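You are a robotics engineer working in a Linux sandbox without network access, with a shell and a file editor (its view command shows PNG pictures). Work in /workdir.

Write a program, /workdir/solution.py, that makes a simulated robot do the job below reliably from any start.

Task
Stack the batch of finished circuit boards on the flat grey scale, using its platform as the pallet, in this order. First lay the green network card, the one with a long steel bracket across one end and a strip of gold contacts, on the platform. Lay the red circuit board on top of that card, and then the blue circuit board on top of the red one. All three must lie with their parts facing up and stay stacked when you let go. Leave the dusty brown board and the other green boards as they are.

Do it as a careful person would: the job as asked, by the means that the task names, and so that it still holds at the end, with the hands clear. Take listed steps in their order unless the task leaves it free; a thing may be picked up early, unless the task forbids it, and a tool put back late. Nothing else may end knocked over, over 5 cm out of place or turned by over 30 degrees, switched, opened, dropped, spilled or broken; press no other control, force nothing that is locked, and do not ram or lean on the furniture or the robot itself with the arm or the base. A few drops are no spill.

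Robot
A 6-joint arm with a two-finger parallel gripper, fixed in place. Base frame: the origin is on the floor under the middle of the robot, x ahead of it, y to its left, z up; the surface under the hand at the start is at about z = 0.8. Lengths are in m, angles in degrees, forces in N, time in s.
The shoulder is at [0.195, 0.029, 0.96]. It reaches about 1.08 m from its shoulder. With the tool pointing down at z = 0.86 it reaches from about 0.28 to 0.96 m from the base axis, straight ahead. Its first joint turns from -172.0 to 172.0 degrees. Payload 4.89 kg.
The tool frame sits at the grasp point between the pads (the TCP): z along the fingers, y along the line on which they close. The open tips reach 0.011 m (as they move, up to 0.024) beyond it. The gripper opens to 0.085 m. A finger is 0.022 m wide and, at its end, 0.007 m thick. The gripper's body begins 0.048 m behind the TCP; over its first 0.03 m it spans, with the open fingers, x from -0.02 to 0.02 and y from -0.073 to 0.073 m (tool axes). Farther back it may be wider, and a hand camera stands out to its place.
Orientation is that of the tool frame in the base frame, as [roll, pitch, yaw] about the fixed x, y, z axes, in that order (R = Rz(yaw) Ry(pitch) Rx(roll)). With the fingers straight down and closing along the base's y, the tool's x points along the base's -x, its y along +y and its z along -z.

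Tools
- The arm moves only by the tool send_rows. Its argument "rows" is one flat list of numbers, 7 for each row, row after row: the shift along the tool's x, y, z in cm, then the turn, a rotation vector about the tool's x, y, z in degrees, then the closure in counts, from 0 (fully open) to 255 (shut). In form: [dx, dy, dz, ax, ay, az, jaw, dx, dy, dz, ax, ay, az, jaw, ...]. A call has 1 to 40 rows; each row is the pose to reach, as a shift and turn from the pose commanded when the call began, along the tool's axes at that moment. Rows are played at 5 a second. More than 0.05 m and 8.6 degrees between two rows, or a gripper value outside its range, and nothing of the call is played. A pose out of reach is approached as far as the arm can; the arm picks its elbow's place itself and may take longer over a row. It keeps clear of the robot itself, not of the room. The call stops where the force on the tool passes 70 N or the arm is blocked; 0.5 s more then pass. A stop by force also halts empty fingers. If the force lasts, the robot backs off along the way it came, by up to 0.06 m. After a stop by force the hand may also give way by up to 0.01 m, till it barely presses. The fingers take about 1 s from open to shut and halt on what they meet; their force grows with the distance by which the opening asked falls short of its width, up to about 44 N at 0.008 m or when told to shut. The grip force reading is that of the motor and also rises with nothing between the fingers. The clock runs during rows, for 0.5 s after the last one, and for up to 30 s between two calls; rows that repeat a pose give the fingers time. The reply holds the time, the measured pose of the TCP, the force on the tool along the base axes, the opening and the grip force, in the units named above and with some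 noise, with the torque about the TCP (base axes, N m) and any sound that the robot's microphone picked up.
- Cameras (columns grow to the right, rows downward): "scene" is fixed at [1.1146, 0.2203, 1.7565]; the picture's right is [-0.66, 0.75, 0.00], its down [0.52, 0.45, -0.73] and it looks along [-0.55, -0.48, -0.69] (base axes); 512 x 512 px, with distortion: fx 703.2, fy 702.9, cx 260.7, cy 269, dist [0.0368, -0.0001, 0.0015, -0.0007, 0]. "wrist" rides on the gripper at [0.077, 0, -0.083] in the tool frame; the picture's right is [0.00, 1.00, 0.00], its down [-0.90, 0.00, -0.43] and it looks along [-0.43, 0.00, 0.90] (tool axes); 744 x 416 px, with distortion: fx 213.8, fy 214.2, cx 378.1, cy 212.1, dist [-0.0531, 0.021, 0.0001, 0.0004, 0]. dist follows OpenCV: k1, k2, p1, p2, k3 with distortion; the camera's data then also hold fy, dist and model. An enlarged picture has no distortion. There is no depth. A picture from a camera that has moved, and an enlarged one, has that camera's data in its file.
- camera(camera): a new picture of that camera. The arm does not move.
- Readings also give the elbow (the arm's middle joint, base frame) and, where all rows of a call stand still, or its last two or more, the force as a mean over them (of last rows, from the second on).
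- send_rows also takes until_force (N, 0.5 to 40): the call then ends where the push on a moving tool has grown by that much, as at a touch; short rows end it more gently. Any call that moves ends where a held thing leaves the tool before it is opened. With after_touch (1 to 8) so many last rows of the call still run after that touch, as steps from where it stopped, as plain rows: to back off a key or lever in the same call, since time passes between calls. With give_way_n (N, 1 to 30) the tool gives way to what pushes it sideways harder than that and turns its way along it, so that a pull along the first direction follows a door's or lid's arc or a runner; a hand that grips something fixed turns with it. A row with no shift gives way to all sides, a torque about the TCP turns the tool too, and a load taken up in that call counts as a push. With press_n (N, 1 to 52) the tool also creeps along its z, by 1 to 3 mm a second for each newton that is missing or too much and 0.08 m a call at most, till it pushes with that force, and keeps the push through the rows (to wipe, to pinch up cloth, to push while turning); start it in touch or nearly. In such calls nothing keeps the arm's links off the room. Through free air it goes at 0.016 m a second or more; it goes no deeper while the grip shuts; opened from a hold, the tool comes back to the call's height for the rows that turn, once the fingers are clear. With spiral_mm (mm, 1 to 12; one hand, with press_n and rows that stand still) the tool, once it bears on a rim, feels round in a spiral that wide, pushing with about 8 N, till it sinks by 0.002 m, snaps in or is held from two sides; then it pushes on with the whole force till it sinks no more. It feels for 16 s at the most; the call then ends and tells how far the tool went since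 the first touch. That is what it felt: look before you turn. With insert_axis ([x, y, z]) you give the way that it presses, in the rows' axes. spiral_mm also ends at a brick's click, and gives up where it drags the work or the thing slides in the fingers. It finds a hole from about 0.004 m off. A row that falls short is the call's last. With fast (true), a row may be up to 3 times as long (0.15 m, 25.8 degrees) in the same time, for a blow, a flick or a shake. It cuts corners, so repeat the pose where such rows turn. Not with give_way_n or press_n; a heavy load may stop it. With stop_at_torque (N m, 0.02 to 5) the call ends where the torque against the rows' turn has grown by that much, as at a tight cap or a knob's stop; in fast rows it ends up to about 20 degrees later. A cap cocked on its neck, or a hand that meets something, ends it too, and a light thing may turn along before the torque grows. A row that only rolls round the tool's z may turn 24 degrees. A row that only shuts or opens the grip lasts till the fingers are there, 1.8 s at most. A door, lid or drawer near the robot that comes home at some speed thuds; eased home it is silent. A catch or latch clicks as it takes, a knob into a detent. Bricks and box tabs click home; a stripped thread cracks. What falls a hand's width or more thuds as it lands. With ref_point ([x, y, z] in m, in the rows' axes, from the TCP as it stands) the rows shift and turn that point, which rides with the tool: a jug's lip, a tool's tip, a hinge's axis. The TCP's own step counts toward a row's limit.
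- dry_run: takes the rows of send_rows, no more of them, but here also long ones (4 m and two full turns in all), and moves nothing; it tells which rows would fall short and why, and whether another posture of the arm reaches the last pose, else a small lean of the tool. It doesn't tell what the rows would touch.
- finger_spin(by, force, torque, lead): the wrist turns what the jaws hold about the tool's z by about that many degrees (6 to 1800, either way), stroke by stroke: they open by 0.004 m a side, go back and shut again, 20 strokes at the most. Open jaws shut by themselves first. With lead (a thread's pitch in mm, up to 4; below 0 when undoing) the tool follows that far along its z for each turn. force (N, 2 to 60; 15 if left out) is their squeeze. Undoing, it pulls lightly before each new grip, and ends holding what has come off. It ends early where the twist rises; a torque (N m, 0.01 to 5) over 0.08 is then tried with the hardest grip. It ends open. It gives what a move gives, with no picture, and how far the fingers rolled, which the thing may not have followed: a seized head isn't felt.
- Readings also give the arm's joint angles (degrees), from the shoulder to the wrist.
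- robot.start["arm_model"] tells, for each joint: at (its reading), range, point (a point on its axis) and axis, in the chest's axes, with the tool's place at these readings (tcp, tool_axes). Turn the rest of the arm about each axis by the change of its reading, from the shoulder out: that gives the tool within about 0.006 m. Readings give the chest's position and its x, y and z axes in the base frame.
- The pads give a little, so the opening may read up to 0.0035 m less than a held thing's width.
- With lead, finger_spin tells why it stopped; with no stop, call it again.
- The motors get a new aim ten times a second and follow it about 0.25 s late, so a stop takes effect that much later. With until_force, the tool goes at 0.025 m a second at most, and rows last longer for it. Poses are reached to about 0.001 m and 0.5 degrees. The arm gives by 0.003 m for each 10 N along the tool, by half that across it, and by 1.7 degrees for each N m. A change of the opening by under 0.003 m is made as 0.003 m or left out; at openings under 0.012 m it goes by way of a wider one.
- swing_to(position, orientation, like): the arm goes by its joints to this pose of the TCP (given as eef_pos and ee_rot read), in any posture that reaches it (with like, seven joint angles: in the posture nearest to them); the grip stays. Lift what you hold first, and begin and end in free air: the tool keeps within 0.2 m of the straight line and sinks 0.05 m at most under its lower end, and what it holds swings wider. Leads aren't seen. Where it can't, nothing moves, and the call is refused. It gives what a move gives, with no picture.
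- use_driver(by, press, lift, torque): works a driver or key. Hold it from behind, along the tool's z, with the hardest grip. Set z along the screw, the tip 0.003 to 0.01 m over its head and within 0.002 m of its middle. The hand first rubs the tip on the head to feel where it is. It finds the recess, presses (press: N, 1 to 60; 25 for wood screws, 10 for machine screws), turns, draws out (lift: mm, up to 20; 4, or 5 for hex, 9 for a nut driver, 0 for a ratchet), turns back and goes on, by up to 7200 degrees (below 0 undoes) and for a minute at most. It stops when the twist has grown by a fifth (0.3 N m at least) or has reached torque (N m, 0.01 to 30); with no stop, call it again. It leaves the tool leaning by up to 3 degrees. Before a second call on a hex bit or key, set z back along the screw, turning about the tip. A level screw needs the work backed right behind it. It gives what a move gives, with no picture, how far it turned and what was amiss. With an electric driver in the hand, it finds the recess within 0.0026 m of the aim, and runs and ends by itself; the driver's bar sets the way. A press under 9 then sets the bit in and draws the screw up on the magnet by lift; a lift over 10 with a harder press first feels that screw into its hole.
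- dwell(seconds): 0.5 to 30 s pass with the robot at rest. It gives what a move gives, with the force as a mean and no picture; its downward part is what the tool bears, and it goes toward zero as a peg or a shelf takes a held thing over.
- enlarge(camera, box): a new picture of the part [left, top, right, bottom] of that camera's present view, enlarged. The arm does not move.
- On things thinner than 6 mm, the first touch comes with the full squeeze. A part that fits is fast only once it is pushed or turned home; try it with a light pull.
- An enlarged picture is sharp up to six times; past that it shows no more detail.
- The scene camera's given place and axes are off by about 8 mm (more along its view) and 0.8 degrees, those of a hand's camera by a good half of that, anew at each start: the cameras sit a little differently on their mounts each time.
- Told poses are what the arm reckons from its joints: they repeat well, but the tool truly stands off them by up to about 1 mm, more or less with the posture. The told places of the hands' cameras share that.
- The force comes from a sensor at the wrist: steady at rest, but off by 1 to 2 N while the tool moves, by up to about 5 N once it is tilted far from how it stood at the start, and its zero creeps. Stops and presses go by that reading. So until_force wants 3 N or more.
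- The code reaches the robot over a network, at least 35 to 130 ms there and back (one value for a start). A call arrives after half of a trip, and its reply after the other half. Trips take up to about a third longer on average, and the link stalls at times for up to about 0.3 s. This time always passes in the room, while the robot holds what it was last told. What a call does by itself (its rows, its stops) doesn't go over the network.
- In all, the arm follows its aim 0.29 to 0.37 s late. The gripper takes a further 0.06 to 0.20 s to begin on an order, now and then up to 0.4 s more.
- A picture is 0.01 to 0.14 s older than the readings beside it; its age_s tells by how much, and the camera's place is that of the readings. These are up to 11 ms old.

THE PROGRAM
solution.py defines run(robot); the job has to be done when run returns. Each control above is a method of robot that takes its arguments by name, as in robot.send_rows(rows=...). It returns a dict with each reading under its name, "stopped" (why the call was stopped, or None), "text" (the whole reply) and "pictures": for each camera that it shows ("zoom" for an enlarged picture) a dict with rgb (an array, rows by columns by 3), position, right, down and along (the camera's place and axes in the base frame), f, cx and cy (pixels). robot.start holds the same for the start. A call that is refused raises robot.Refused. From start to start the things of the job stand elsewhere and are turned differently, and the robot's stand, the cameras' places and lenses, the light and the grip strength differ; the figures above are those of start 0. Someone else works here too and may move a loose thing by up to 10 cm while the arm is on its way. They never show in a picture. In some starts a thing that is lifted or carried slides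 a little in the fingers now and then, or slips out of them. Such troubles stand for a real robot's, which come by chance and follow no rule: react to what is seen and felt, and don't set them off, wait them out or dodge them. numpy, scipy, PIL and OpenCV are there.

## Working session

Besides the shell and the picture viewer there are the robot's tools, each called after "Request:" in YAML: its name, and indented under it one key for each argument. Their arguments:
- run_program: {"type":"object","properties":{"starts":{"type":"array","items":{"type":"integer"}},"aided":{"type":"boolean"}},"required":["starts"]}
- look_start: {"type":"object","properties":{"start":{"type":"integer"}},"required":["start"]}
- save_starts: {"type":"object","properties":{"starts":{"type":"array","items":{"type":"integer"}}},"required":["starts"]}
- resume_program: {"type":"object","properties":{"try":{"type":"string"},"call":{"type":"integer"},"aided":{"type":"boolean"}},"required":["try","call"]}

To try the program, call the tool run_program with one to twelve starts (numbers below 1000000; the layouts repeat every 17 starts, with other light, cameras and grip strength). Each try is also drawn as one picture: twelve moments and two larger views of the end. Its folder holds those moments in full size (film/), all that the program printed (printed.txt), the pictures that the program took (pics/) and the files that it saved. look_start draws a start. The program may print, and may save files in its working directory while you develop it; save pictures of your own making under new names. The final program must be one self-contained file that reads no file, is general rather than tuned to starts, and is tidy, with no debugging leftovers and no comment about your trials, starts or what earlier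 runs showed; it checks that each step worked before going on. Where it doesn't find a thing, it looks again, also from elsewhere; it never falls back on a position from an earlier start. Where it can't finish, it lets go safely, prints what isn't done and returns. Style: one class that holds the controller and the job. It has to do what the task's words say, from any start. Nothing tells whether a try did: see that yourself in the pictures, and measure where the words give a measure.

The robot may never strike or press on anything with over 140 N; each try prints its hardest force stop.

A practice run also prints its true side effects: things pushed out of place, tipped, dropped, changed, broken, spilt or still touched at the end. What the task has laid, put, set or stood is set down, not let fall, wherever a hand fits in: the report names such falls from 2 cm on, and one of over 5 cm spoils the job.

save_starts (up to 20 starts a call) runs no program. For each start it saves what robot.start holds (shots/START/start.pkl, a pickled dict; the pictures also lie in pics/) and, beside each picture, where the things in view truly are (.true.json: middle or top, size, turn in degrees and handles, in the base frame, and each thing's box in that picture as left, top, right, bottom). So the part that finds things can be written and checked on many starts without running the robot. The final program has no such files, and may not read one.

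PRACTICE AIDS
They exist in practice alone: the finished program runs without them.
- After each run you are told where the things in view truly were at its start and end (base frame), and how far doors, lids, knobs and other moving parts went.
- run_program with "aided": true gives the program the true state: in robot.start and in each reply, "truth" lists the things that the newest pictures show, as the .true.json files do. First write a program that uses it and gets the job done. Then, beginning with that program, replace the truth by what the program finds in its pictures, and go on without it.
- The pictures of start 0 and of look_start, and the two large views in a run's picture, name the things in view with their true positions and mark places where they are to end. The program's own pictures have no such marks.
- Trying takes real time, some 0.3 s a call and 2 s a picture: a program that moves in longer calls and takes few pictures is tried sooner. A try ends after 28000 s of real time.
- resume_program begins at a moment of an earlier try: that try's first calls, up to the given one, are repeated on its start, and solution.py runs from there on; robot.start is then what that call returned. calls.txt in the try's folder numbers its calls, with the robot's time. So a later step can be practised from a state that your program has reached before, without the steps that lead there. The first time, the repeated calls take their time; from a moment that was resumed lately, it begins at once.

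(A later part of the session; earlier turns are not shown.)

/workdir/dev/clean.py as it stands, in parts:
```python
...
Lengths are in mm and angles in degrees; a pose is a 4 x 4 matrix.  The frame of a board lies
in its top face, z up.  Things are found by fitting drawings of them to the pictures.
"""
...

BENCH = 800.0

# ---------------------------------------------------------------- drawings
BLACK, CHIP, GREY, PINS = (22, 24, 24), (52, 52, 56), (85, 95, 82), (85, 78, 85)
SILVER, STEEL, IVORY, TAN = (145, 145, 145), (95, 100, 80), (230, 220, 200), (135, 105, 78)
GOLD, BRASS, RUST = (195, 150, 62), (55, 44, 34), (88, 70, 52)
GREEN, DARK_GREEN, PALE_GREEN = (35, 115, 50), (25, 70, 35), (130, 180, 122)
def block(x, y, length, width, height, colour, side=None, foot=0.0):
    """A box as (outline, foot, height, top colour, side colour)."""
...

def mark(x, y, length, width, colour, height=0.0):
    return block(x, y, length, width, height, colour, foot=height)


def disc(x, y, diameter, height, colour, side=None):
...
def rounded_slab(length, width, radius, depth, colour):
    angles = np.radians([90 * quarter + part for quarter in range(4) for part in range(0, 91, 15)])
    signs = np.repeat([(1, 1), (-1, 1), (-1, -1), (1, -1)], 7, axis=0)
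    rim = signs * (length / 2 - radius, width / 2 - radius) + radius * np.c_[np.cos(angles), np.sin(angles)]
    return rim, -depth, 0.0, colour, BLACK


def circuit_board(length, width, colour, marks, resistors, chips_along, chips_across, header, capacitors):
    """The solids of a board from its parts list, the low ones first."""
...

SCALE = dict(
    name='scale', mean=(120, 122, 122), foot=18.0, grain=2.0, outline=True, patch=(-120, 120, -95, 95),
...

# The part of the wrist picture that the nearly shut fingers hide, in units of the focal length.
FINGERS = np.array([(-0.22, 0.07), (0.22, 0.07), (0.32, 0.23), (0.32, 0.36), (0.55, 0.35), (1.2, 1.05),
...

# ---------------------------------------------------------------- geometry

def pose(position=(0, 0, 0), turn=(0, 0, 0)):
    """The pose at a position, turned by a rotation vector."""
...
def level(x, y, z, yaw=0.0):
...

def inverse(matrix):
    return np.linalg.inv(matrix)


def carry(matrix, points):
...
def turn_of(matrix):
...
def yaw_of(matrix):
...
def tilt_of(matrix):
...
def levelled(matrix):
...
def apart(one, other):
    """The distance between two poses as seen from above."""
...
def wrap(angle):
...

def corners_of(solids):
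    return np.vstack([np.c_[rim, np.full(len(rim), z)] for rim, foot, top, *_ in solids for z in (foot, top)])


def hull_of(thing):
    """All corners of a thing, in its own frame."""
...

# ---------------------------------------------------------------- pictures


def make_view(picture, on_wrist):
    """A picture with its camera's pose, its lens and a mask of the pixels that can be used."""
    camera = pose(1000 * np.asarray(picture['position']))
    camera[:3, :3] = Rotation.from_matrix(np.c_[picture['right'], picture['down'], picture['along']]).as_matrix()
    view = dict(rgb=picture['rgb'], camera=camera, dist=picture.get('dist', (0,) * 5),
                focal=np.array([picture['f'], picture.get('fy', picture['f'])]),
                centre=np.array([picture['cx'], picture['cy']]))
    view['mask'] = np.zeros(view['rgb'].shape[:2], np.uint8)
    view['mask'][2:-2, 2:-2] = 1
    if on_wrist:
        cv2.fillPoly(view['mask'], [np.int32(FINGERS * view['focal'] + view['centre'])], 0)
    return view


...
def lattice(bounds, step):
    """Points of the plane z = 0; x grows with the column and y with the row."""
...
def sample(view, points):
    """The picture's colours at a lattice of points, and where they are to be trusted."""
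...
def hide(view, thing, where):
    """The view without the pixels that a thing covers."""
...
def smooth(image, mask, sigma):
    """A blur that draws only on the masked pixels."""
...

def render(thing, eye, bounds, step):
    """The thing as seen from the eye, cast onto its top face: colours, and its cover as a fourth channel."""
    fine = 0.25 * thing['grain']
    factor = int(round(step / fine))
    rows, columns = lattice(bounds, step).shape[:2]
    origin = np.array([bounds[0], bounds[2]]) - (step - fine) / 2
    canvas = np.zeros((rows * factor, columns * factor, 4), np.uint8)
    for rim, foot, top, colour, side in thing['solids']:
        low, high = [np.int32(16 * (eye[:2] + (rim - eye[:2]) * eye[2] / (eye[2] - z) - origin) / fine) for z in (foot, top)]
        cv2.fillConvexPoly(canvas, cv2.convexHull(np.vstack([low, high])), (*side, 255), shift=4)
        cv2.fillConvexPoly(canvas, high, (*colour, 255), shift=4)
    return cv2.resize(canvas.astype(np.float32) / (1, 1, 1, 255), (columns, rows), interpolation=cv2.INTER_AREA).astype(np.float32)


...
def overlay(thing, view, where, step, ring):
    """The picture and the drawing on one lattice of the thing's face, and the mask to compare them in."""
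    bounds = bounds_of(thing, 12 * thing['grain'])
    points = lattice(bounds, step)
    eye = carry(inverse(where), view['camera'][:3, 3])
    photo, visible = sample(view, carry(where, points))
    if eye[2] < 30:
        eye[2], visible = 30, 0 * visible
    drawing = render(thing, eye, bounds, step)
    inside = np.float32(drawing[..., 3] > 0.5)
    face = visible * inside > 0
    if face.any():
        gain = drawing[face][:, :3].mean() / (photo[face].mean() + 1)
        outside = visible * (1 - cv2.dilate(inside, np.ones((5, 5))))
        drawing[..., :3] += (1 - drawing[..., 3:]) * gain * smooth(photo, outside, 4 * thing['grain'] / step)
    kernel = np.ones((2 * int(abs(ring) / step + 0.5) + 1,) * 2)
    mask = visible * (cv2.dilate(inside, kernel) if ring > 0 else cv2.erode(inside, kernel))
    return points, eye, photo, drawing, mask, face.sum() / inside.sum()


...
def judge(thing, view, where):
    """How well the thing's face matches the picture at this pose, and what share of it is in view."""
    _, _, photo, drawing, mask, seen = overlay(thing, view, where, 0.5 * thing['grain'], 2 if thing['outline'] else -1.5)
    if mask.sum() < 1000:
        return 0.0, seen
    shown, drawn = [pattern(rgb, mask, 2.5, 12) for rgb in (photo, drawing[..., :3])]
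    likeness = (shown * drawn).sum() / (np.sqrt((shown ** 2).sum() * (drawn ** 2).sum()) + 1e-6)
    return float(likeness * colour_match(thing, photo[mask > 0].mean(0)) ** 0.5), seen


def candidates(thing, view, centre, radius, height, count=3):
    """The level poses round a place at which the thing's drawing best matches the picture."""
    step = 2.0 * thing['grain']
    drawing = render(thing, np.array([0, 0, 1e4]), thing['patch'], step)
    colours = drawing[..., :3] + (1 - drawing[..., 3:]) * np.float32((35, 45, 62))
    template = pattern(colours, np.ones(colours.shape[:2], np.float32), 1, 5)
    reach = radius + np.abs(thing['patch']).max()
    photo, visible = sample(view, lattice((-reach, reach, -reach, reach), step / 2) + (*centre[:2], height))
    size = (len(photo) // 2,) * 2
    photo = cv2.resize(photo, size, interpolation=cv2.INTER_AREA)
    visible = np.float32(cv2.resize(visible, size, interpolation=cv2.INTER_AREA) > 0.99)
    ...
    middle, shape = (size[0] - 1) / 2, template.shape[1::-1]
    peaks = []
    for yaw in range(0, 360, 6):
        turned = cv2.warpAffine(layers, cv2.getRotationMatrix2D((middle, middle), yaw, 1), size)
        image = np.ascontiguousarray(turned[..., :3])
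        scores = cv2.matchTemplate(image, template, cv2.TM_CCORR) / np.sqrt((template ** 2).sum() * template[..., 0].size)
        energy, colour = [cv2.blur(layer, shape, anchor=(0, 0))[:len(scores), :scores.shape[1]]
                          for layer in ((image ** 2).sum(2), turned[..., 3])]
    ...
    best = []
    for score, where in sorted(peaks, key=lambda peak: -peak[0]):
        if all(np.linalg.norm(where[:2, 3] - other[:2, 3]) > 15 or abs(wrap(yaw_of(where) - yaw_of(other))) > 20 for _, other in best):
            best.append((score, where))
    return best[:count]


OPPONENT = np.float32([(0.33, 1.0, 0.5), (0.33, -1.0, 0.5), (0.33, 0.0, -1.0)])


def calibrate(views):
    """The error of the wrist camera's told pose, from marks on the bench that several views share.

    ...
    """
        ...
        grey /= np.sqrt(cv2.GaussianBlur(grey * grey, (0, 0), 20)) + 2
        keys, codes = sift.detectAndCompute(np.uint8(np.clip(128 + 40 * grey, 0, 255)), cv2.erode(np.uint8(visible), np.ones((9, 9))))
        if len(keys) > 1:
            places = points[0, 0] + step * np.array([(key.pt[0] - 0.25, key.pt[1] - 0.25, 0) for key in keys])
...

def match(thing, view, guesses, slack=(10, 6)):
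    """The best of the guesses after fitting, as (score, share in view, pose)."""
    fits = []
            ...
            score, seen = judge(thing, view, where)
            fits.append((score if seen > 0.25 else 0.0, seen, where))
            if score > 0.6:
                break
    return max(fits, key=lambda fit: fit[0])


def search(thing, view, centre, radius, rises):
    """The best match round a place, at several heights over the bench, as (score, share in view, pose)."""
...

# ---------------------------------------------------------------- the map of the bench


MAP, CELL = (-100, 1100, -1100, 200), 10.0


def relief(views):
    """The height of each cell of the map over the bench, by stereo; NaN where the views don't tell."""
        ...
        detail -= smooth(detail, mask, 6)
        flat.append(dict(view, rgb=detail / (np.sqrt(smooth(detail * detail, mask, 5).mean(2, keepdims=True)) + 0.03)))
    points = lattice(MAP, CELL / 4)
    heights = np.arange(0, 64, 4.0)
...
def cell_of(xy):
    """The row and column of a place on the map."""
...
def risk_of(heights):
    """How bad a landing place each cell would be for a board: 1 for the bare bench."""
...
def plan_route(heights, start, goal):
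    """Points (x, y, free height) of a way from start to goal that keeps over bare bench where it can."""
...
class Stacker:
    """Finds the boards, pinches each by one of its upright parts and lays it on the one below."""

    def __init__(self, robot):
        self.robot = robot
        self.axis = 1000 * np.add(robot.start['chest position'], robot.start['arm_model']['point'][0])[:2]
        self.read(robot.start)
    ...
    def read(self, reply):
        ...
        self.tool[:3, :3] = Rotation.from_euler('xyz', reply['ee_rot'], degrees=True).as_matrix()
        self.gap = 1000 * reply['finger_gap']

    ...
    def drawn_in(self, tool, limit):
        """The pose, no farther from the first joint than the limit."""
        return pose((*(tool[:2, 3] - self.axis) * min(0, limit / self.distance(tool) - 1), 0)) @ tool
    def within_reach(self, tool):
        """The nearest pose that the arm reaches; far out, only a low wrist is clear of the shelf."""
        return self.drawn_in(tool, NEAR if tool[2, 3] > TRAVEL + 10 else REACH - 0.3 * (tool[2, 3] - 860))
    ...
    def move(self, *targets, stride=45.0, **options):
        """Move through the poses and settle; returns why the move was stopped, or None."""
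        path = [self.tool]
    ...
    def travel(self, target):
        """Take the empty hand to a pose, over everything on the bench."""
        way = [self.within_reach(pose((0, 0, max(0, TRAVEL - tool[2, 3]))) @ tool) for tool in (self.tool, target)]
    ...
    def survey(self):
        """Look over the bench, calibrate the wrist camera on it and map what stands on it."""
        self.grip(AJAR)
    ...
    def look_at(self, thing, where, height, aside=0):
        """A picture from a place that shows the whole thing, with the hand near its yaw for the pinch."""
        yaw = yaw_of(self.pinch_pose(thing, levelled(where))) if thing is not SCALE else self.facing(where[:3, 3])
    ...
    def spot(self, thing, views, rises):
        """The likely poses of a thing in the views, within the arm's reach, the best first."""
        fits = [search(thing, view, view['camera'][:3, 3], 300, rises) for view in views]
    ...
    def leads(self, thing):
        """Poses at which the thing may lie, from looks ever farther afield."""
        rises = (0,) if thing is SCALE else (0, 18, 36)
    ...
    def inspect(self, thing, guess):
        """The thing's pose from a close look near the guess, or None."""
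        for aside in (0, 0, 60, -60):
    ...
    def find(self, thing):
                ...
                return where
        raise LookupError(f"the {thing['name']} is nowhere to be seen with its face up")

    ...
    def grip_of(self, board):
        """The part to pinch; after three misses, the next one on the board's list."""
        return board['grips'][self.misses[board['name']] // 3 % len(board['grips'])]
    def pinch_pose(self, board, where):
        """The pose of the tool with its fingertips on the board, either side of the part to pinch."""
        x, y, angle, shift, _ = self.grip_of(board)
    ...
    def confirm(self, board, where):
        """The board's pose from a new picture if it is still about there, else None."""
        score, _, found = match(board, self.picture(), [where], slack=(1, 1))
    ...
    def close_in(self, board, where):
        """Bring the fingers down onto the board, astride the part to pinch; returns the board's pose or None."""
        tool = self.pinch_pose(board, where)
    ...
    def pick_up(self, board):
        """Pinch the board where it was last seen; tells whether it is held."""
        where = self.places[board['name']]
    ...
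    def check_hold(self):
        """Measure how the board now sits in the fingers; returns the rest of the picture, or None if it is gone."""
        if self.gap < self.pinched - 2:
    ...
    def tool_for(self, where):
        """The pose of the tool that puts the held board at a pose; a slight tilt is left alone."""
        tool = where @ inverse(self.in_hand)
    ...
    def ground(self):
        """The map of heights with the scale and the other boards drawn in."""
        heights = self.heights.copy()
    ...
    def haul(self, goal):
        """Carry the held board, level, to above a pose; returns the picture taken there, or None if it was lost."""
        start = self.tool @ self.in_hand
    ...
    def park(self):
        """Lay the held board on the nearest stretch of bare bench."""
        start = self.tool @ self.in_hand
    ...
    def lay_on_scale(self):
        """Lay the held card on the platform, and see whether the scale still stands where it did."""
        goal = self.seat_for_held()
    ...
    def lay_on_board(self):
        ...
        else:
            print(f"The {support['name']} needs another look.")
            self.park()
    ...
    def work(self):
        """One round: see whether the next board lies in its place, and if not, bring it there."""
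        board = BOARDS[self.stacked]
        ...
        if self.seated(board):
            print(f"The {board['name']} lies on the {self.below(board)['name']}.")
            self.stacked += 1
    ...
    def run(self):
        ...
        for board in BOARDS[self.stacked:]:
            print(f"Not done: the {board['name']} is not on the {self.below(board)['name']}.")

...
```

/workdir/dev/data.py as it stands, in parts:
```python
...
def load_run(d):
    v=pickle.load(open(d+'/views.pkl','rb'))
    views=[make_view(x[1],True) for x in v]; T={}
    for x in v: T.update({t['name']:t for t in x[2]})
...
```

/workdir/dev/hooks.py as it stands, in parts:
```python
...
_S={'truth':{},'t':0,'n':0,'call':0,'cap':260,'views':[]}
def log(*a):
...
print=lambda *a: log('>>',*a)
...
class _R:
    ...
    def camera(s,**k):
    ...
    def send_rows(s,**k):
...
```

```bash
cd /workdir && python - <<'EOF'
v=open('dev/vision.py').read()
def rep(a,b):
    global v
    assert v.count(a)==1,(v.count(a),a); v=v.replace(a,b)
def body(start,end,new):
    global v
    a=v.index(start); b=v.index(end); v=v[:a]+new+v[b:]
rep("BENCH = 800.0\n","BENCH = 800.0  # the height of the bench top\n")
rep('''def mark(x, y, length, width, colour, height=0.0):
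''','''def mark(x, y, length, width, colour, height=0.0):
    """A flat patch of colour."""
''')
rep('''    rim = signs * (length / 2 - radius, width / 2 - radius) + radius * np.c_[np.cos(angles), np.sin(angles)]
    return rim, -depth, 0.0, colour, BLACK
''','''    centres = signs * (length / 2 - radius, width / 2 - radius)
    return centres + radius * np.c_[np.cos(angles), np.sin(angles)], -depth, 0.0, colour, BLACK
''')
body("SCALE = dict(","# The part of the wrist picture",'''# mean: the overall colour; foot: from the top face down to what it rests on; grain: the size of its detail;
# outline: whether its edge is matched too; patch: the rectangle to search for (left, right, near, far);
# seat: where it rests on the tallest parts of the thing below, and leeway: how far off that it may lie;
# grips: upright parts to pinch, as (x, y, yaw of the hand, shift of the pads along the part, width).
SCALE = dict(
    name='scale', mean=(120, 122, 122), foot=18.0, grain=2.0, outline=True, patch=(-120, 120, -95, 95),
    solids=[
        rounded_slab(220, 170, 20, 6, (120, 122, 122)), mark(89, 0, 6, 42, (138, 140, 140)),
        mark(-86.5, 0, 24, 60, (152, 168, 152)), mark(-85.5, 7, 14, 9, (95, 105, 95)),
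        mark(-88, -9, 14, 9, (95, 105, 95)), disc(-87.5, -55, 18, 2, CHIP), mark(-86.5, -55, 9, 3, SILVER, 2)])

CARD = dict(
    name='network card', mean=(58, 94, 62), foot=4.3, grain=1.0, outline=False, patch=(-52, 64, -39, 17),
    seat=(-4, 3, 4.3), leeway=9, grips=[(-16.1, 9.3, 40, 1, 4.4), (-6, -26.7, 85, -4, 4.4)],
    bracket=[block(-60, 0, 11, 121, 14.1, STEEL, foot=-4.3)],
    solids=[
        block(5, -7.85, 119, 50.3, 0, GREEN, foot=-1.6), block(24.9, -36.8, 79.2, 7.6, 0, GOLD, foot=-1.6),
        mark(-38.6, -9.2, 32, 34, DARK_GREEN), mark(-29.6, 15.9, 24.5, 2.5, PALE_GREEN),
        mark(19.2, -29.4, 19.5, 3, PALE_GREEN), mark(13.4, 2.5, 19, 2.5, PALE_GREEN),
        mark(27.2, -10.7, 3, 12.5, PALE_GREEN), mark(-5, -11.4, 5, 11.5, PALE_GREEN),
        mark(52.1, -24.4, 19, 1.5, PALE_GREEN), mark(0.7, -37, 0.8, 7, GREY), mark(49, -37, 0.8, 7, GREY),
        block(1.5, 9, 8, 7, 1, (110, 110, 72)), block(-11.4, -23.4, 7, 3, 1, BLACK),
        block(38.1, -14.4, 3, 4.5, 1, BLACK), disc(-46.5, 12.8, 6, 0.5, STEEL), disc(-46, -27.7, 5.5, 0.5, STEEL),
        block(10.8, -11.4, 23, 19, 1, (145, 132, 114)), block(10.2, -11.7, 20, 14, 2, CHIP, foot=1),
        mark(9.9, -10.4, 13, 2.5, SILVER, 2), block(26.4, 10, 5, 10, 3, STEEL, BLACK),
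        block(16.4, 12.5, 9.5, 8, 5.3, IVORY, STEEL), block(53.2, -0.4, 18, 37, 4.5, GREY, BLACK),
        mark(53.5, -1, 12.5, 36, BLACK, 4.5), mark(53, -7.7, 7.5, 15.5, DARK_GREEN, 3),
        block(-31.8, -11.6, 14.5, 19.5, 5, BLACK), mark(-30.6, -11.6, 4, 16.5, GREY, 5),
        block(-49, 4.3, 11, 7, 5, BLACK), disc(-16.1, 9.3, 4.4, 9.3, STEEL, BLACK),
        disc(-6, -26.7, 4.4, 9.3, STEEL, BLACK), disc(39.5, -8.7, 4.4, 9.3, STEEL, BLACK),
        block(-47.5, -11.9, 15, 15.5, 11.5, GREY, BLACK), mark(-44.8, -11.7, 10, 8.5, TAN, 11.5)])

RED = dict(
    name='red board', mean=(90, 55, 56), foot=1.6, grain=1.0, outline=False, patch=(-56, 56, -35, 35),
    seat=(18, -10, 10.9), leeway=6,
    grips=[(34.5, -24.1, 180, 0, 5), (-11.8, -21.5, 0, 2, 5.6), (41.8, 15.8, 180, -5, 5.6)],
    solids=circuit_board(
        112, 70, (100, 38, 40), marks=[mark(0, -32, 24, 2, (160, 96, 96))],
        resistors=[(-39.2, 24.4), (-40.8, 7.7), (20.3, 19.8), (-6.4, -6.2), (11.6, -5.7), (-21.4, -15.8),
                   (0, -23.9), (1, -28), (-32.8, -31.7)],
        chips_along=[(-20.4, 28.5, 24.5), (-33.2, -6.3, 17.2), (9.5, -15.3, 17.2)],
        chips_across=[(-23.6, 14.9, 17.5), (6.1, 27.1, 10), (31.1, 9.2, 17.2)], header=(34.5, -24.1),
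        capacitors=[(29.3, -3.1, 5.5), (41.8, 15.8, 7.4), (-35.7, 18.3, 7.4), (-11.8, -21.5, 7.4)]))

BLUE = dict(
    name='blue board', mean=(62, 70, 94), foot=1.6, grain=1.0, outline=False, patch=(-48, 48, -34, 34),
    seat=(0, 0, 9.7), leeway=8,
    grips=[(-22.2, -6.2, 5, 4, 4.4), (1.8, 23.8, 180, 6, 5), (43.2, -20.8, 180, -5, 5.6)],
    solids=circuit_board(
        96, 68, (22, 50, 105),
        marks=[mark(0, -31, 22, 2.5, (80, 120, 175)), mark(1.6, -8.7, 23, 11, RUST), mark(14.8, -5.6, 8, 6.5, RUST)],
        resistors=[(-22.7, 29.8), (-18.3, 19), (-26.2, 10.6), (1.6, 8.1), (24.4, 23.6), (-35.9, -16.7),
                   (-31.7, -20.5), (-30.2, -24.4), (1.3, -25.9)],
        chips_along=[(-33.6, 19.8, 20), (16.8, 16.2, 20), (26.2, -25.4, 20)],
        chips_across=[(-36.2, -3.5, 19.5), (35.4, 19.6, 9.7), (31.9, -3.7, 24.8)], header=(1.8, 23.8),
        capacitors=[(-22.2, -6.2, 6.4), (-35.8, 29, 6.6), (43.2, -20.8, 8)]))

''')
a=v.index("# The part of the wrist picture"); b=v.index("# ---------------------------------------------------------------- geometry")
fingers=v[a:b]; v=v[:a]+v[b:]
rep("OPPONENT = np.float32([(0.33, 1.0, 0.5), (0.33, -1.0, 0.5), (0.33, 0.0, -1.0)])\n\n\n","")
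rep("# ---------------------------------------------------------------- pictures\n\n","# ---------------------------------------------------------------- pictures\n\n\n"+fingers+"# From red, green and blue to brightness, red against green, and yellow against blue.\nOPPONENT = np.float32([(0.33, 1.0, 0.5), (0.33, -1.0, 0.5), (0.33, 0.0, -1.0)])\n\n")
rep('''        low, high = [np.int32(16 * (eye[:2] + (rim - eye[:2]) * eye[2] / (eye[2] - z) - origin) / fine) for z in (foot, top)]
''','''        low, high = [np.int32(16 * (eye[:2] + (rim - eye[:2]) * eye[2] / (eye[2] - z) - origin) / fine)
                     for z in (foot, top)]
''')
rep('''    return cv2.resize(canvas.astype(np.float32) / (1, 1, 1, 255), (columns, rows), interpolation=cv2.INTER_AREA).astype(np.float32)
''','''    return cv2.resize(canvas / np.float32((1, 1, 1, 255)), (columns, rows), interpolation=cv2.INTER_AREA)
''')
rep('''    _, _, photo, drawing, mask, seen = overlay(thing, view, where, 0.5 * thing['grain'], 2 if thing['outline'] else -1.5)
''','''    ring = 2 if thing['outline'] else -1.5
    _, _, photo, drawing, mask, seen = overlay(thing, view, where, 0.5 * thing['grain'], ring)
''')
rep('''    """The picture and the drawing on one lattice of the thing's face, and the mask to compare them in."""
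''','''    """The picture and the drawing on one lattice of the thing's face, and the mask to compare them in.

    The mask reaches past the thing's edge by the width of the ring, or stays inside by a negative one.
    """
''')
rep('''        scores = cv2.matchTemplate(image, template, cv2.TM_CCORR) / np.sqrt((template ** 2).sum() * template[..., 0].size)
''','''        scores = cv2.matchTemplate(image, template, cv2.TM_CCORR) / norm
''')
rep('''    peaks = []
    for yaw in range''','''    norm = np.sqrt((template ** 2).sum() * template[..., 0].size)
    peaks = []
    for yaw in range''')
rep('''        if all(np.linalg.norm(where[:2, 3] - other[:2, 3]) > 15 or abs(wrap(yaw_of(where) - yaw_of(other))) > 20 for _, other in best):
''','''        if all(apart(where, other) > 15 or askew(where, other) > 20 for _, other in best):
''')
rep('''def corners_of(solids):''','''def askew(one, other):
    """The angle between two poses as seen from above."""
    return abs(wrap(yaw_of(one) - yaw_of(other)))


def corners_of(solids):''')
rep('''        keys, codes = sift.detectAndCompute(np.uint8(np.clip(128 + 40 * grey, 0, 255)), cv2.erode(np.uint8(visible), np.ones((9, 9))))
''','''        inner = cv2.erode(np.uint8(visible), np.ones((9, 9)))
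        keys, codes = sift.detectAndCompute(np.uint8(np.clip(128 + 40 * grey, 0, 255)), inner)
''')
rep('''        flat.append(dict(view, rgb=detail / (np.sqrt(smooth(detail * detail, mask, 5).mean(2, keepdims=True)) + 0.03)))
''','''        contrast = np.sqrt(smooth(detail * detail, mask, 5).mean(2, keepdims=True))
        flat.append(dict(view, rgb=detail / (contrast + 0.03)))
''')
rep("fits.append((score if seen > 0.25 else 0.0, seen, where))","possible = seen > 0.25 and where[2, 3] > BENCH + thing['foot'] - 10\n            fits.append((score if possible else 0.0, seen, where))")
# calibration after the matching functions
a=v.index("def calibrate(views)"); b=v.index("def match(thing"); cal=v[a:b]; v=v[:a]+v[b:]
rep("# ---------------------------------------------------------------- the map of the bench\n\n\nMAP, CELL = (-100, 1100, -1100, 200), 10.0\n\n\n","# ---------------------------------------------------------------- the bench\n\n\nMAP, CELL = (-100, 1100, -1100, 200), 10.0  # the bounds of the map of the bench, and the size of its cells\n\n\n"+cal)
rep("def render(thing","# ---------------------------------------------------------------- fitting drawings to pictures\n\n\ndef render(thing")
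v=v.replace("\n\n\n# ---------------------------------------------------------------- fitting","\n\n# ---------------------------------------------------------------- fitting")
open('dev/vision.py','w').write(v)
EOF
cat > dev/job.py <<'EOF'

# ---------------------------------------------------------------- the robot and the job


BOARDS = (CARD, RED, BLUE)
PAN = pose((18, 0, 0))         # the middle of the platform in the scale's frame
DOWN = pose(turn=(180, 0, 0))  # the tool's frame in an upright frame
HALF = pose(turn=(0, 0, 180))
TIP = 23.8                     # from the TCP to the nearly shut fingertips
WRIST_OFFSET = 133             # how far the arm's wrist stands to the side of its first joint
AJAR, SHUT = 210, 255          # closures: ready to pinch a part, and pinching
TRAVEL = BENCH + 90            # the lowest TCP height at which the empty hand travels
NEAR, REACH = 790, 905         # distances from the first joint: short of the wall shelf, and at full stretch
LIKELY, SURE = 0.36, 0.48      # scores of a match
FLAT = 7                       # a smaller tilt counts as none
ROUNDS = 36                    # how many times a board may be looked for before giving up

# Places from which to look over the bench: bearing, distance, turn of the hand, height over the bench.
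SURVEY = [(-75, 530, 10, 230), (-66, 770, -60, 230), (-47, 720, 10, 230), (-28, 770, 80, 230),
          (-31, 500, 10, 230), (-55, 510, -50, 130)]
WIDER = [(-50, 560, 80, 260), (-38, 780, -70, 210), (-58, 780, 70, 210), (-80, 740, 0, 230),
         (-88, 540, 0, 230), (-10, 620, 0, 260), (-50, 420, 0, 230)]


class Stacker:
    """Finds the boards, pinches each by one of its upright parts and lays it on the one below."""

    def __init__(self, robot):
        self.robot = robot
        self.axis = 1000 * np.add(robot.start['chest position'], robot.start['arm_model']['point'][0])[:2]
        self.tool = self.gap = None
        self.read(robot.start)
        self.jaw = 0
        self.lens = make_view(robot.start['pictures']['wrist'])
        self.mount = inverse(self.tool) @ self.lens['camera']
        self.correction = np.eye(4)
        self.overview = []
        self.heights = None
        self.places = {}      # the latest known pose of each thing
        self.misses = {board['name']: 0 for board in BOARDS}
        self.held = None      # the board in the fingers,
        self.in_hand = None   # its pose in the tool's frame,
        self.pinched = None   # and the opening at which it was taken
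        self.doubted = None   # a stacked board that has just had a second look
        self.stacked = 0

    # ------------------------------------------------------------ moving

    def read(self, reply):
        self.tool = pose(1000 * np.array(reply['eef_pos']))
        self.tool[:3, :3] = Rotation.from_euler('xyz', reply['ee_rot'], degrees=True).as_matrix()
        self.gap = 1000 * reply['finger_gap']

    def facing(self, place):
        """The yaw of the hand at a place that has the last joint in the middle of its range."""
        x, y = place[:2] - self.axis
        return np.degrees(np.arctan2(y, x) - np.arctan2(WRIST_OFFSET, np.hypot(x, y))) + 180

    def swing(self, tool):
        """How far the last joint is turned from its middle at a pose."""
        return wrap(yaw_of(tool) - self.facing(tool[:3, 3]))

    def distance(self, where):
        return np.linalg.norm(where[:2, 3] - self.axis)

    def drawn_in(self, tool, limit):
        """The pose, no farther from the first joint than the limit."""
        return pose((*(tool[:2, 3] - self.axis) * min(0, limit / self.distance(tool) - 1), 0)) @ tool

    def within_reach(self, tool):
        """The nearest pose that the arm reaches; far out, only a low wrist is clear of the shelf."""
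        return self.drawn_in(tool, NEAR if tool[2, 3] > TRAVEL + 10 else REACH - 0.3 * (tool[2, 3] - BENCH - 60))

    def between(self, start, end, stride):
        """Poses from start to end, turning the way round that the last joint allows."""
        turn = self.facing(end[:3, 3]) + self.swing(end) - self.facing(start[:3, 3]) - self.swing(start)
        lean = turn_of(inverse(start) @ pose(turn=(0, 0, -turn)) @ end)
        shift = end[:3, 3] - start[:3, 3]
        count = int(max(np.linalg.norm(shift) / stride, (abs(turn) + np.linalg.norm(lean)) / 8)) + 1
        path = []
        for share in np.linspace(0, 1, count + 1)[1:]:
            path.append(pose(turn=(0, 0, share * turn)) @ start @ pose(turn=share * lean))
            path[-1][:3, 3] = start[:3, 3] + share * shift
        return path

    def move(self, *targets, stride=45.0, **options):
        """Move through the poses and settle; returns why the move was stopped, or None."""
        path = [self.tool]
        for target in targets:
            path += self.between(path[-1], target, stride)
        path += [path[-1]] * 2
        for first in range(0, len(path) - 1, 21):
            steps = [inverse(path[first]) @ tool for tool in path[first + 1:first + 22]]
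            rows = [float(value) for step in steps for value in (*step[:3, 3] / 10, *turn_of(step), self.jaw)]
            reply = self.robot.send_rows(rows=rows, **options)
            self.read(reply)
            if reply['stopped']:
                return reply['stopped']
        return None

    def grip(self, closure):
        self.jaw = closure
        self.move()

    def travel(self, target):
        """Take the empty hand to a pose, over everything on the bench."""
        way = [self.within_reach(raised(tool, max(0, TRAVEL - tool[2, 3]))) for tool in (self.tool, target)]
        if abs(way[0][2, 3] - way[1][2, 3]) > 10:
            way[1:1] = [self.drawn_in(tool, NEAR) for tool in way if self.distance(tool) > NEAR + 1]
        stopped = self.move(*way)
        if stopped:
            raise RuntimeError(f'the hand was stopped on its way ({stopped})')

    # ------------------------------------------------------------ looking

    def picture(self):
        view = make_view(self.robot.camera(camera='wrist')['pictures']['wrist'])
        view['camera'] = view['camera'] @ self.correction
        return view

    def look_from(self, bearing, distance, turn, height):
        place = (level(*self.axis, BENCH + height, bearing) @ pose((distance, 0, 0)))[:3, 3]
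        self.travel(level(*place, self.facing(place) + turn) @ DOWN)
        return self.picture()

    def survey(self):
        """Look over the bench, calibrate the wrist camera on it and map what stands on it."""
        self.grip(AJAR)
        views = [self.look_from(*stop) for stop in SURVEY]
        correction, support = calibrate(views)
        if support < 150:
            views += [self.look_from(*stop) for stop in WIDER]
            correction, _ = calibrate(views)
        self.correction = correction
        self.mount = self.mount @ correction
        self.overview = [dict(view, camera=view['camera'] @ correction) for view in views]
        self.heights = relief(self.overview)

    def look_at(self, thing, where, height, aside=0):
        """A picture from a place that shows the whole thing, with the hand near its yaw for the pinch."""
        yaw = self.facing(where[:3, 3]) if thing is SCALE else yaw_of(self.pinch_pose(thing, levelled(where)))
        face = carry(where, lattice(thing['patch'], 8))
        options = []
        for turn in (0, 30, -30, 60, -60, 90, -90):
            over = level(*where[:2, 3], max(where[2, 3] + height, TRAVEL), yaw + aside + turn)
            tool = self.within_reach(over @ pose((-50, 0, 0)) @ DOWN)
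            if abs(self.swing(tool)) < 150:
                seen = sample(dict(self.lens, camera=tool @ self.mount), face)[1].mean()
                options.append((seen - abs(turn) / 900, tool))
        self.travel(max(options, key=score_of)[1])
        return self.picture()

    def spot(self, thing, views, anyhow=True):
        """The likely poses of a thing in the views, within the arm's reach, the best first."""
        fits = [search(thing, view, view['camera'][:3, 3], 300, anyhow and thing is not SCALE) for view in views]
        return [where for score, _, where in sorted(fits, key=score_of, reverse=True)
                if score > LIKELY and self.distance(where) < REACH + 40]

    def leads(self, thing):
        """Poses at which the thing may lie, from looks ever farther afield."""
        last = self.places.get(thing['name'])
        if last is None:
            yield from self.spot(thing, self.overview, anyhow=False)[:3]
        else:
            yield last
            for aside in (0, 70, -70):
                yield from self.spot(thing, [self.look_at(thing, last, 200, aside)])
        for stop in SURVEY + WIDER:
            yield from self.spot(thing, [self.look_from(*stop)])

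    def inspect(self, thing, guess):
        """The thing's pose from a close look near the guess, or None."""
        for aside in (0, 0, 60, -60):
            view = self.look_at(thing, guess, 160 if thing is SCALE else 85, aside)
            if thing is SCALE and CARD['name'] in self.places:
                view = hide(view, CARD, self.places[CARD['name']])
            fit = match(thing, view, [guess, guess @ HALF] if thing is SCALE else [guess])
            if score_of(fit) < 0.6:
                fit = max(fit, search(thing, view, guess[:3, 3], 110, thing is not SCALE), key=score_of)
            score, seen, where = fit
            if score < LIKELY:
                return None
            if score > SURE and seen > 0.5 and apart(where, guess) < 30:
                return where
            guess = where
        return None

    def find(self, thing):
        for guess in self.leads(thing):
            where = self.inspect(thing, guess)
            if where is not None:
                self.places[thing['name']] = where
                return
        raise LookupError(f"the {thing['name']} is nowhere to be seen with its face up")

    # ------------------------------------------------------------ picking up

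    def grip_of(self, board):
        """The part to pinch; after three misses, the next one on the board's list."""
        return board['grips'][self.misses[board['name']] // 3 % len(board['grips'])]

    def pinch_pose(self, board, where):
        """The pose of the tool with its fingertips on the board, either side of the part to pinch."""
        x, y, yaw, shift, _ = self.grip_of(board)
        swing = self.swing(where @ level(x, y, TIP, yaw))
        return where @ level(x, y, TIP, yaw - swing + np.clip(swing, -167, 167)) @ pose((shift, 0, 0)) @ DOWN

    def confirm(self, board, where):
        """The board's pose from a new picture if it is still about there, else None."""
        score, _, found = match(board, self.picture(), [where], slack=(1, 1))
        if score < LIKELY or apart(found, where) > 10:
            return None
        return levelled(found) if tilt_of(where) < FLAT else found

    def close_in(self, board, where):
        """Bring the fingers down onto the board, astride the part to pinch; returns the board's pose or None."""
        tool = self.pinch_pose(board, where)
        offset = inverse(where) @ tool
        self.travel(backed(tool, 60))
        if (self.move(backed(tool, 60), backed(tool, 35), stride=20)
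                or self.move(backed(tool, 14), stride=5, until_force=5)):
            return None
        where = self.confirm(board, where)
        if where is None:
            return None
        tool = where @ offset
        on_bench = tilt_of(where) < FLAT and where[2, 3] < BENCH + board['foot'] + 5
        self.move(backed(tool, 13))
        if self.move(backed(tool, -2.5 if on_bench else 0.5), stride=2.5, until_force=3):
            self.move(backed(self.tool, 0.4))
        return where if (inverse(tool) @ self.tool)[2, 3] > -4 else None

    def pick_up(self, board):
        """Pinch the board where it was last seen; tells whether it is held."""
        where = self.places[board['name']]
        where = self.close_in(board, levelled(where) if tilt_of(where) < FLAT else where)
        if where is not None:
            self.grip(SHUT)
            width = self.grip_of(board)[-1]
            where = self.confirm(board, where) if abs(self.gap - width) < 1.6 else None
            if where is not None:
                self.held, self.in_hand, self.pinched = board, inverse(self.tool) @ where, self.gap
                return True
            self.grip(AJAR)
        self.misses[board['name']] += 1
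        self.move(backed(self.tool, 40), stride=20)
        return False

    def check_hold(self):
        """Measure how the board now sits in the fingers; returns the rest of the picture, or None if it is gone."""
        if self.gap < self.pinched - 2:
            self.lose()
            return None
        view = self.picture()
        fit = match(self.held, view, [self.tool @ self.in_hand], slack=(3, 3))
        if score_of(fit) < SURE:
            pinch = pose((0, 0, TIP - 4))
            turns = [(0, angle, 0) for angle in (0, -12, 12, -25, 25, -40, 40)] + [(0, 0, -10), (0, 0, 10)]
            guesses = [self.tool @ pinch @ pose(turn=turn) @ inverse(pinch) @ self.in_hand for turn in turns]
            fit = max(fit, match(self.held, view, guesses), key=score_of)
        score, _, where = fit
        if score > LIKELY:
            self.in_hand = inverse(self.tool) @ where
        return hide(view, self.held, self.tool @ self.in_hand)

    def lose(self):
        """Note about where a board that slipped out must be, and raise the hand."""
        name, where = self.held['name'], self.tool @ self.in_hand
        print(f'The {name} slipped out of the fingers.')
        self.places[name] = level(*where[:2, 3], BENCH + self.held['foot'], yaw_of(where))
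        self.misses[name] += 1
        self.held = None
        self.move(self.within_reach(raised(self.tool, np.clip(TRAVEL - self.tool[2, 3], 0, 30))), stride=20)
        self.grip(AJAR)

    # ------------------------------------------------------------ carrying and laying down

    def tool_for(self, where):
        """The pose of the tool that puts the held board at a pose; a slight tilt is left alone."""
        tool = where @ inverse(self.in_hand)
        if tilt_of(tool) < FLAT:
            tool = levelled(tool) @ DOWN
            tool[:3, 3] += where[:3, 3] - (tool @ self.in_hand)[:3, 3]
        return tool

    def ground(self):
        """The map of heights with the scale and the other boards drawn in."""
        heights = self.heights.copy()
        for thing in (SCALE, *BOARDS):
            if thing is not self.held and thing['name'] in self.places:
                hull = carry(self.places[thing['name']], hull_of(thing))
                cover = np.zeros(heights.shape, np.uint8)
                cv2.fillConvexPoly(cover, cv2.convexHull(np.int32([cell_of(point)[::-1] for point in hull])), 1)
                top = hull[:, 2].max() - BENCH
                heights[cover > 0] = top if thing is SCALE else np.fmax(heights[cover > 0], top)
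        return heights

    def haul(self, goal):
        """Carry the held board, level, to above a pose; returns the picture taken there, or None if it was lost."""
        start = self.tool @ self.in_hand
        route = plan_route(self.ground(), start[:3, 3], goal[:3, 3])
        route[:, 2] += self.held['foot']
        route[0, 2] = max(route[0, 2], start[2, 3] + 15 + 60 * np.sin(np.radians(tilt_of(start))))
        route[-1, 2] = max(route[-1, 2], goal[2, 3])
        self.move(self.within_reach(raised(self.tool, route[0, 2] - start[2, 3])), stride=15)
        if self.check_hold() is None:
            return None
        turn = self.swing(self.tool_for(goal)) - self.swing(self.tool)
        facings = np.array([self.facing(point) for point in route])
        yaws = yaw_of(goal) + facings - facings[-1] - turn * np.linspace(1, 0, len(route))
        tools = [self.within_reach(self.tool_for(level(*point, yaw))) for point, yaw in zip(route, yaws)]
        stopped = self.move(*tools, stride=25)
        if stopped:
            self.move()
        view = self.check_hold()
        if stopped and view is not None:
            raise RuntimeError(f'the board was stopped on its way ({stopped})')
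        return view

    def set_down(self, goal):
        """Bring the held board close over a pose, watching how it sits in the fingers, and lower it there."""
        for rise in (max(12, (self.tool @ self.in_hand)[2, 3] - goal[2, 3]), 6):
            self.move(self.tool_for(raised(goal, rise)), stride=20)
            if self.check_hold() is None:
                return
        self.move(self.tool_for(raised(goal, 6)))
        self.lower()

    def lower(self):
        """Lower the held board until it bears on something, let go and draw back."""
        depth = (self.tool @ self.in_hand)[2, 3] - (BENCH + self.held['foot'] - 5)
        self.move(raised(self.tool, -depth), stride=1.5, until_force=3)
        self.places[self.held['name']] = self.tool @ self.in_hand
        self.held = None
        self.grip(AJAR)
        self.move(backed(self.tool, 25), stride=10)

    def park(self):
        """Lay the held board on the nearest stretch of bare bench."""
        start = self.tool @ self.in_hand
        cells = lattice(MAP, CELL)
        risk = cv2.dilate(risk_of(self.ground()), cv2.getStructuringElement(cv2.MORPH_ELLIPSE, (11, 11)))
        cost = risk + np.linalg.norm(cells[..., :2] - start[:2, 3], axis=2) / 300
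        place = cells[np.unravel_index(cost.argmin(), cost.shape)]
        goal = level(*place[:2], BENCH + self.held['foot'], yaw_of(start))
        if self.haul(goal) is not None:
            self.set_down(goal)

    # ------------------------------------------------------------ the job

    @staticmethod
    def below(board):
        return next(lower for lower, upper in zip((SCALE, *BOARDS), BOARDS) if upper is board)

    def seats(self, board):
        """The two poses, a half turn apart, in which the board rests well on the thing below it."""
        support, seat = levelled(self.places[self.below(board)['name']]), pose(board['seat'])
        if board is CARD:
            return [support @ PAN @ seat, support @ PAN @ HALF @ seat]
        return [support @ seat, support @ seat @ HALF]

    def seated(self, board):
        where = self.places[board['name']]
        return tilt_of(where) < FLAT and any(
            apart(where, seat) < board['leeway'] and abs(where[2, 3] - seat[2, 3]) < 5 and askew(where, seat) < 12
            for seat in self.seats(board))

    def seat_for_held(self):
        return min(self.seats(self.held), key=lambda seat: abs(self.swing(self.tool_for(seat))))

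    def lay_on_scale(self):
        """Lay the held card on the platform, and see whether the scale still stands where it did."""
        goal = self.seat_for_held()
        if self.haul(raised(goal, 20)) is not None:
            self.set_down(goal)
        known = self.places[SCALE['name']]
        where = self.inspect(SCALE, known)
        if where is not None and apart(where, known) > 8:
            turn = wrap(2 * (yaw_of(where) - yaw_of(known))) / 2
            self.places[SCALE['name']] = level(*where[:2, 3], known[2, 3], yaw_of(known) + turn)

    def lay_on_board(self):
        """Carry the held board to the side of the stack, make sure of the top board there, and lay it on that."""
        support, goal, start = self.below(self.held), self.seat_for_held(), self.tool @ self.in_hand
        hand = levelled(self.tool_for(goal))[:3, :3]
        stands = [pose(hand @ (-35, side, 25)) @ goal for side in (-125, 125)]
        view = self.haul(min(stands, key=lambda stand: apart(stand, start)))
        if view is None:
            return
        known = self.places[support['name']]
        score, _, where = match(support, view, [known], slack=(2, 2))
        unmoved = score > LIKELY and apart(where, known) < 5 and askew(where, known) < 5
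        if unmoved or self.doubted is support:
            self.doubted = None
            self.set_down(goal)
        else:
            print(f"The {support['name']} needs another look.")
            self.doubted = support
            self.stacked -= 1
            self.park()

    def work(self):
        """One round: see whether the next board lies in its place, and if not, bring it there."""
        board = BOARDS[self.stacked]
        self.find(board)
        if self.seated(board):
            print(f"The {board['name']} lies on the {self.below(board)['name']}.")
            self.stacked += 1
        elif self.pick_up(board):
            if board is CARD:
                self.lay_on_scale()
            else:
                self.lay_on_board()

    def stack_all(self):
        self.survey()
        self.find(SCALE)
        for _ in range(ROUNDS):
            self.work()
            if self.stacked == len(BOARDS):
                return

    def stand_clear(self):
        if self.held is not None:
            self.lower()
        self.travel(raised(self.tool, BENCH + 220 - self.tool[2, 3]))

    def run(self):
        for step in (self.stack_all, self.stand_clear):
            try:
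                step()
            except (LookupError, RuntimeError, self.robot.Refused) as trouble:
                print(f'Stopping: {trouble}.')
        for board in BOARDS[self.stacked:]:
            print(f"Not done: the {board['name']} is not on the {self.below(board)['name']}.")


def run(robot):
    Stacker(robot).run()
EOF
python - <<'EOF'
v=open('/workdir/dev/vision.py').read()
def rep(a,b):
    global v
    assert v.count(a)==1,(v.count(a),a); v=v.replace(a,b)
rep('''def inverse(matrix):''','''def raised(matrix, height):
    return pose((0, 0, height)) @ matrix


def backed(tool, distance):
    """A pose of the tool, drawn back along its fingers."""
    return tool @ pose((0, 0, -distance))


def inverse(matrix):''')
rep('''def make_view(picture, on_wrist):
    """A picture with''','''def make_view(picture):
    """A wrist picture with''')
rep('''    if on_wrist:
        cv2.fillPoly''','''    cv2.fillPoly''')
rep('''def candidates(thing''','''def score_of(result):
    return result[0]


def candidates(thing''')
rep("for score, where in sorted(peaks, key=lambda peak: -peak[0]):","for score, where in sorted(peaks, key=score_of, reverse=True):")
rep("return max(fits, key=lambda fit: fit[0])","return max(fits, key=score_of)")
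a=v.index("def search(thing"); b=v.index("# ---------------------------------------------------------------- the bench")
v=v[:a]+'''def search(thing, view, centre, radius, anyhow):
    """The best match round a place, for a thing flat on the bench or else lying anyhow, on or against others."""
    heights = BENCH + thing['foot'] + np.array((0, 18, 36) if anyhow else (0,))
    peaks = [peak for height in heights for peak in candidates(thing, view, centre, radius, height)]
    guesses = [where for _, where in sorted(peaks, key=score_of, reverse=True)[:4]]
    return match(thing, view, guesses, slack=(15, 15) if anyhow else (3, 2))

'''+v[b:]
open('/workdir/dev/vision.py','w').write(v)
d=open('/workdir/dev/data.py').read().replace("make_view(x[1],True)","make_view(x[1])"); open('/workdir/dev/data.py','w').write(d)
EOF
dev/build; awk 'length>120{print FILENAME": "FNR": "length}' dev/clean.py; wc -l dev/clean.py
cat > dev/sabotage.py <<'EOF'

_haul=Stacker.haul
_rng=None
_done={}
def _shaul(self,goal):
    global _rng
    if _rng is None: _rng=np.random.default_rng(int(self.lens['rgb'].sum())); _S['cap']=420
    b=self.held; n=b['name']
    if n in _done or _rng.random()>0.85:
        _done[n]=1; return _haul(self,goal)
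    _done[n]=1
    seat=self.seat_for_held(); S=self.places['scale']
    while True:
        r=_rng.uniform(15,125); a=_rng.uniform(0,360)
        p=seat[:3,3]+np.array([r*np.cos(np.radians(a)),r*np.sin(np.radians(a)),0])
        q=carry(inverse(S),p)
        if q[0]>-40 and q[0]<130: break
    g=level(p[0],p[1],seat[2,3]+25,yaw_of(seat)+_rng.uniform(-40,40))
    log('>> SABOTAGE',n,np.round(q[:2]))
    if _haul(self,g) is None: return None
    self.jaw=AJAR; self.move(); self.lose(); return None
Stacker.haul=_shaul
EOF
dev/build dev/sabotage.py
```

```text
973 dev/clean.py
```

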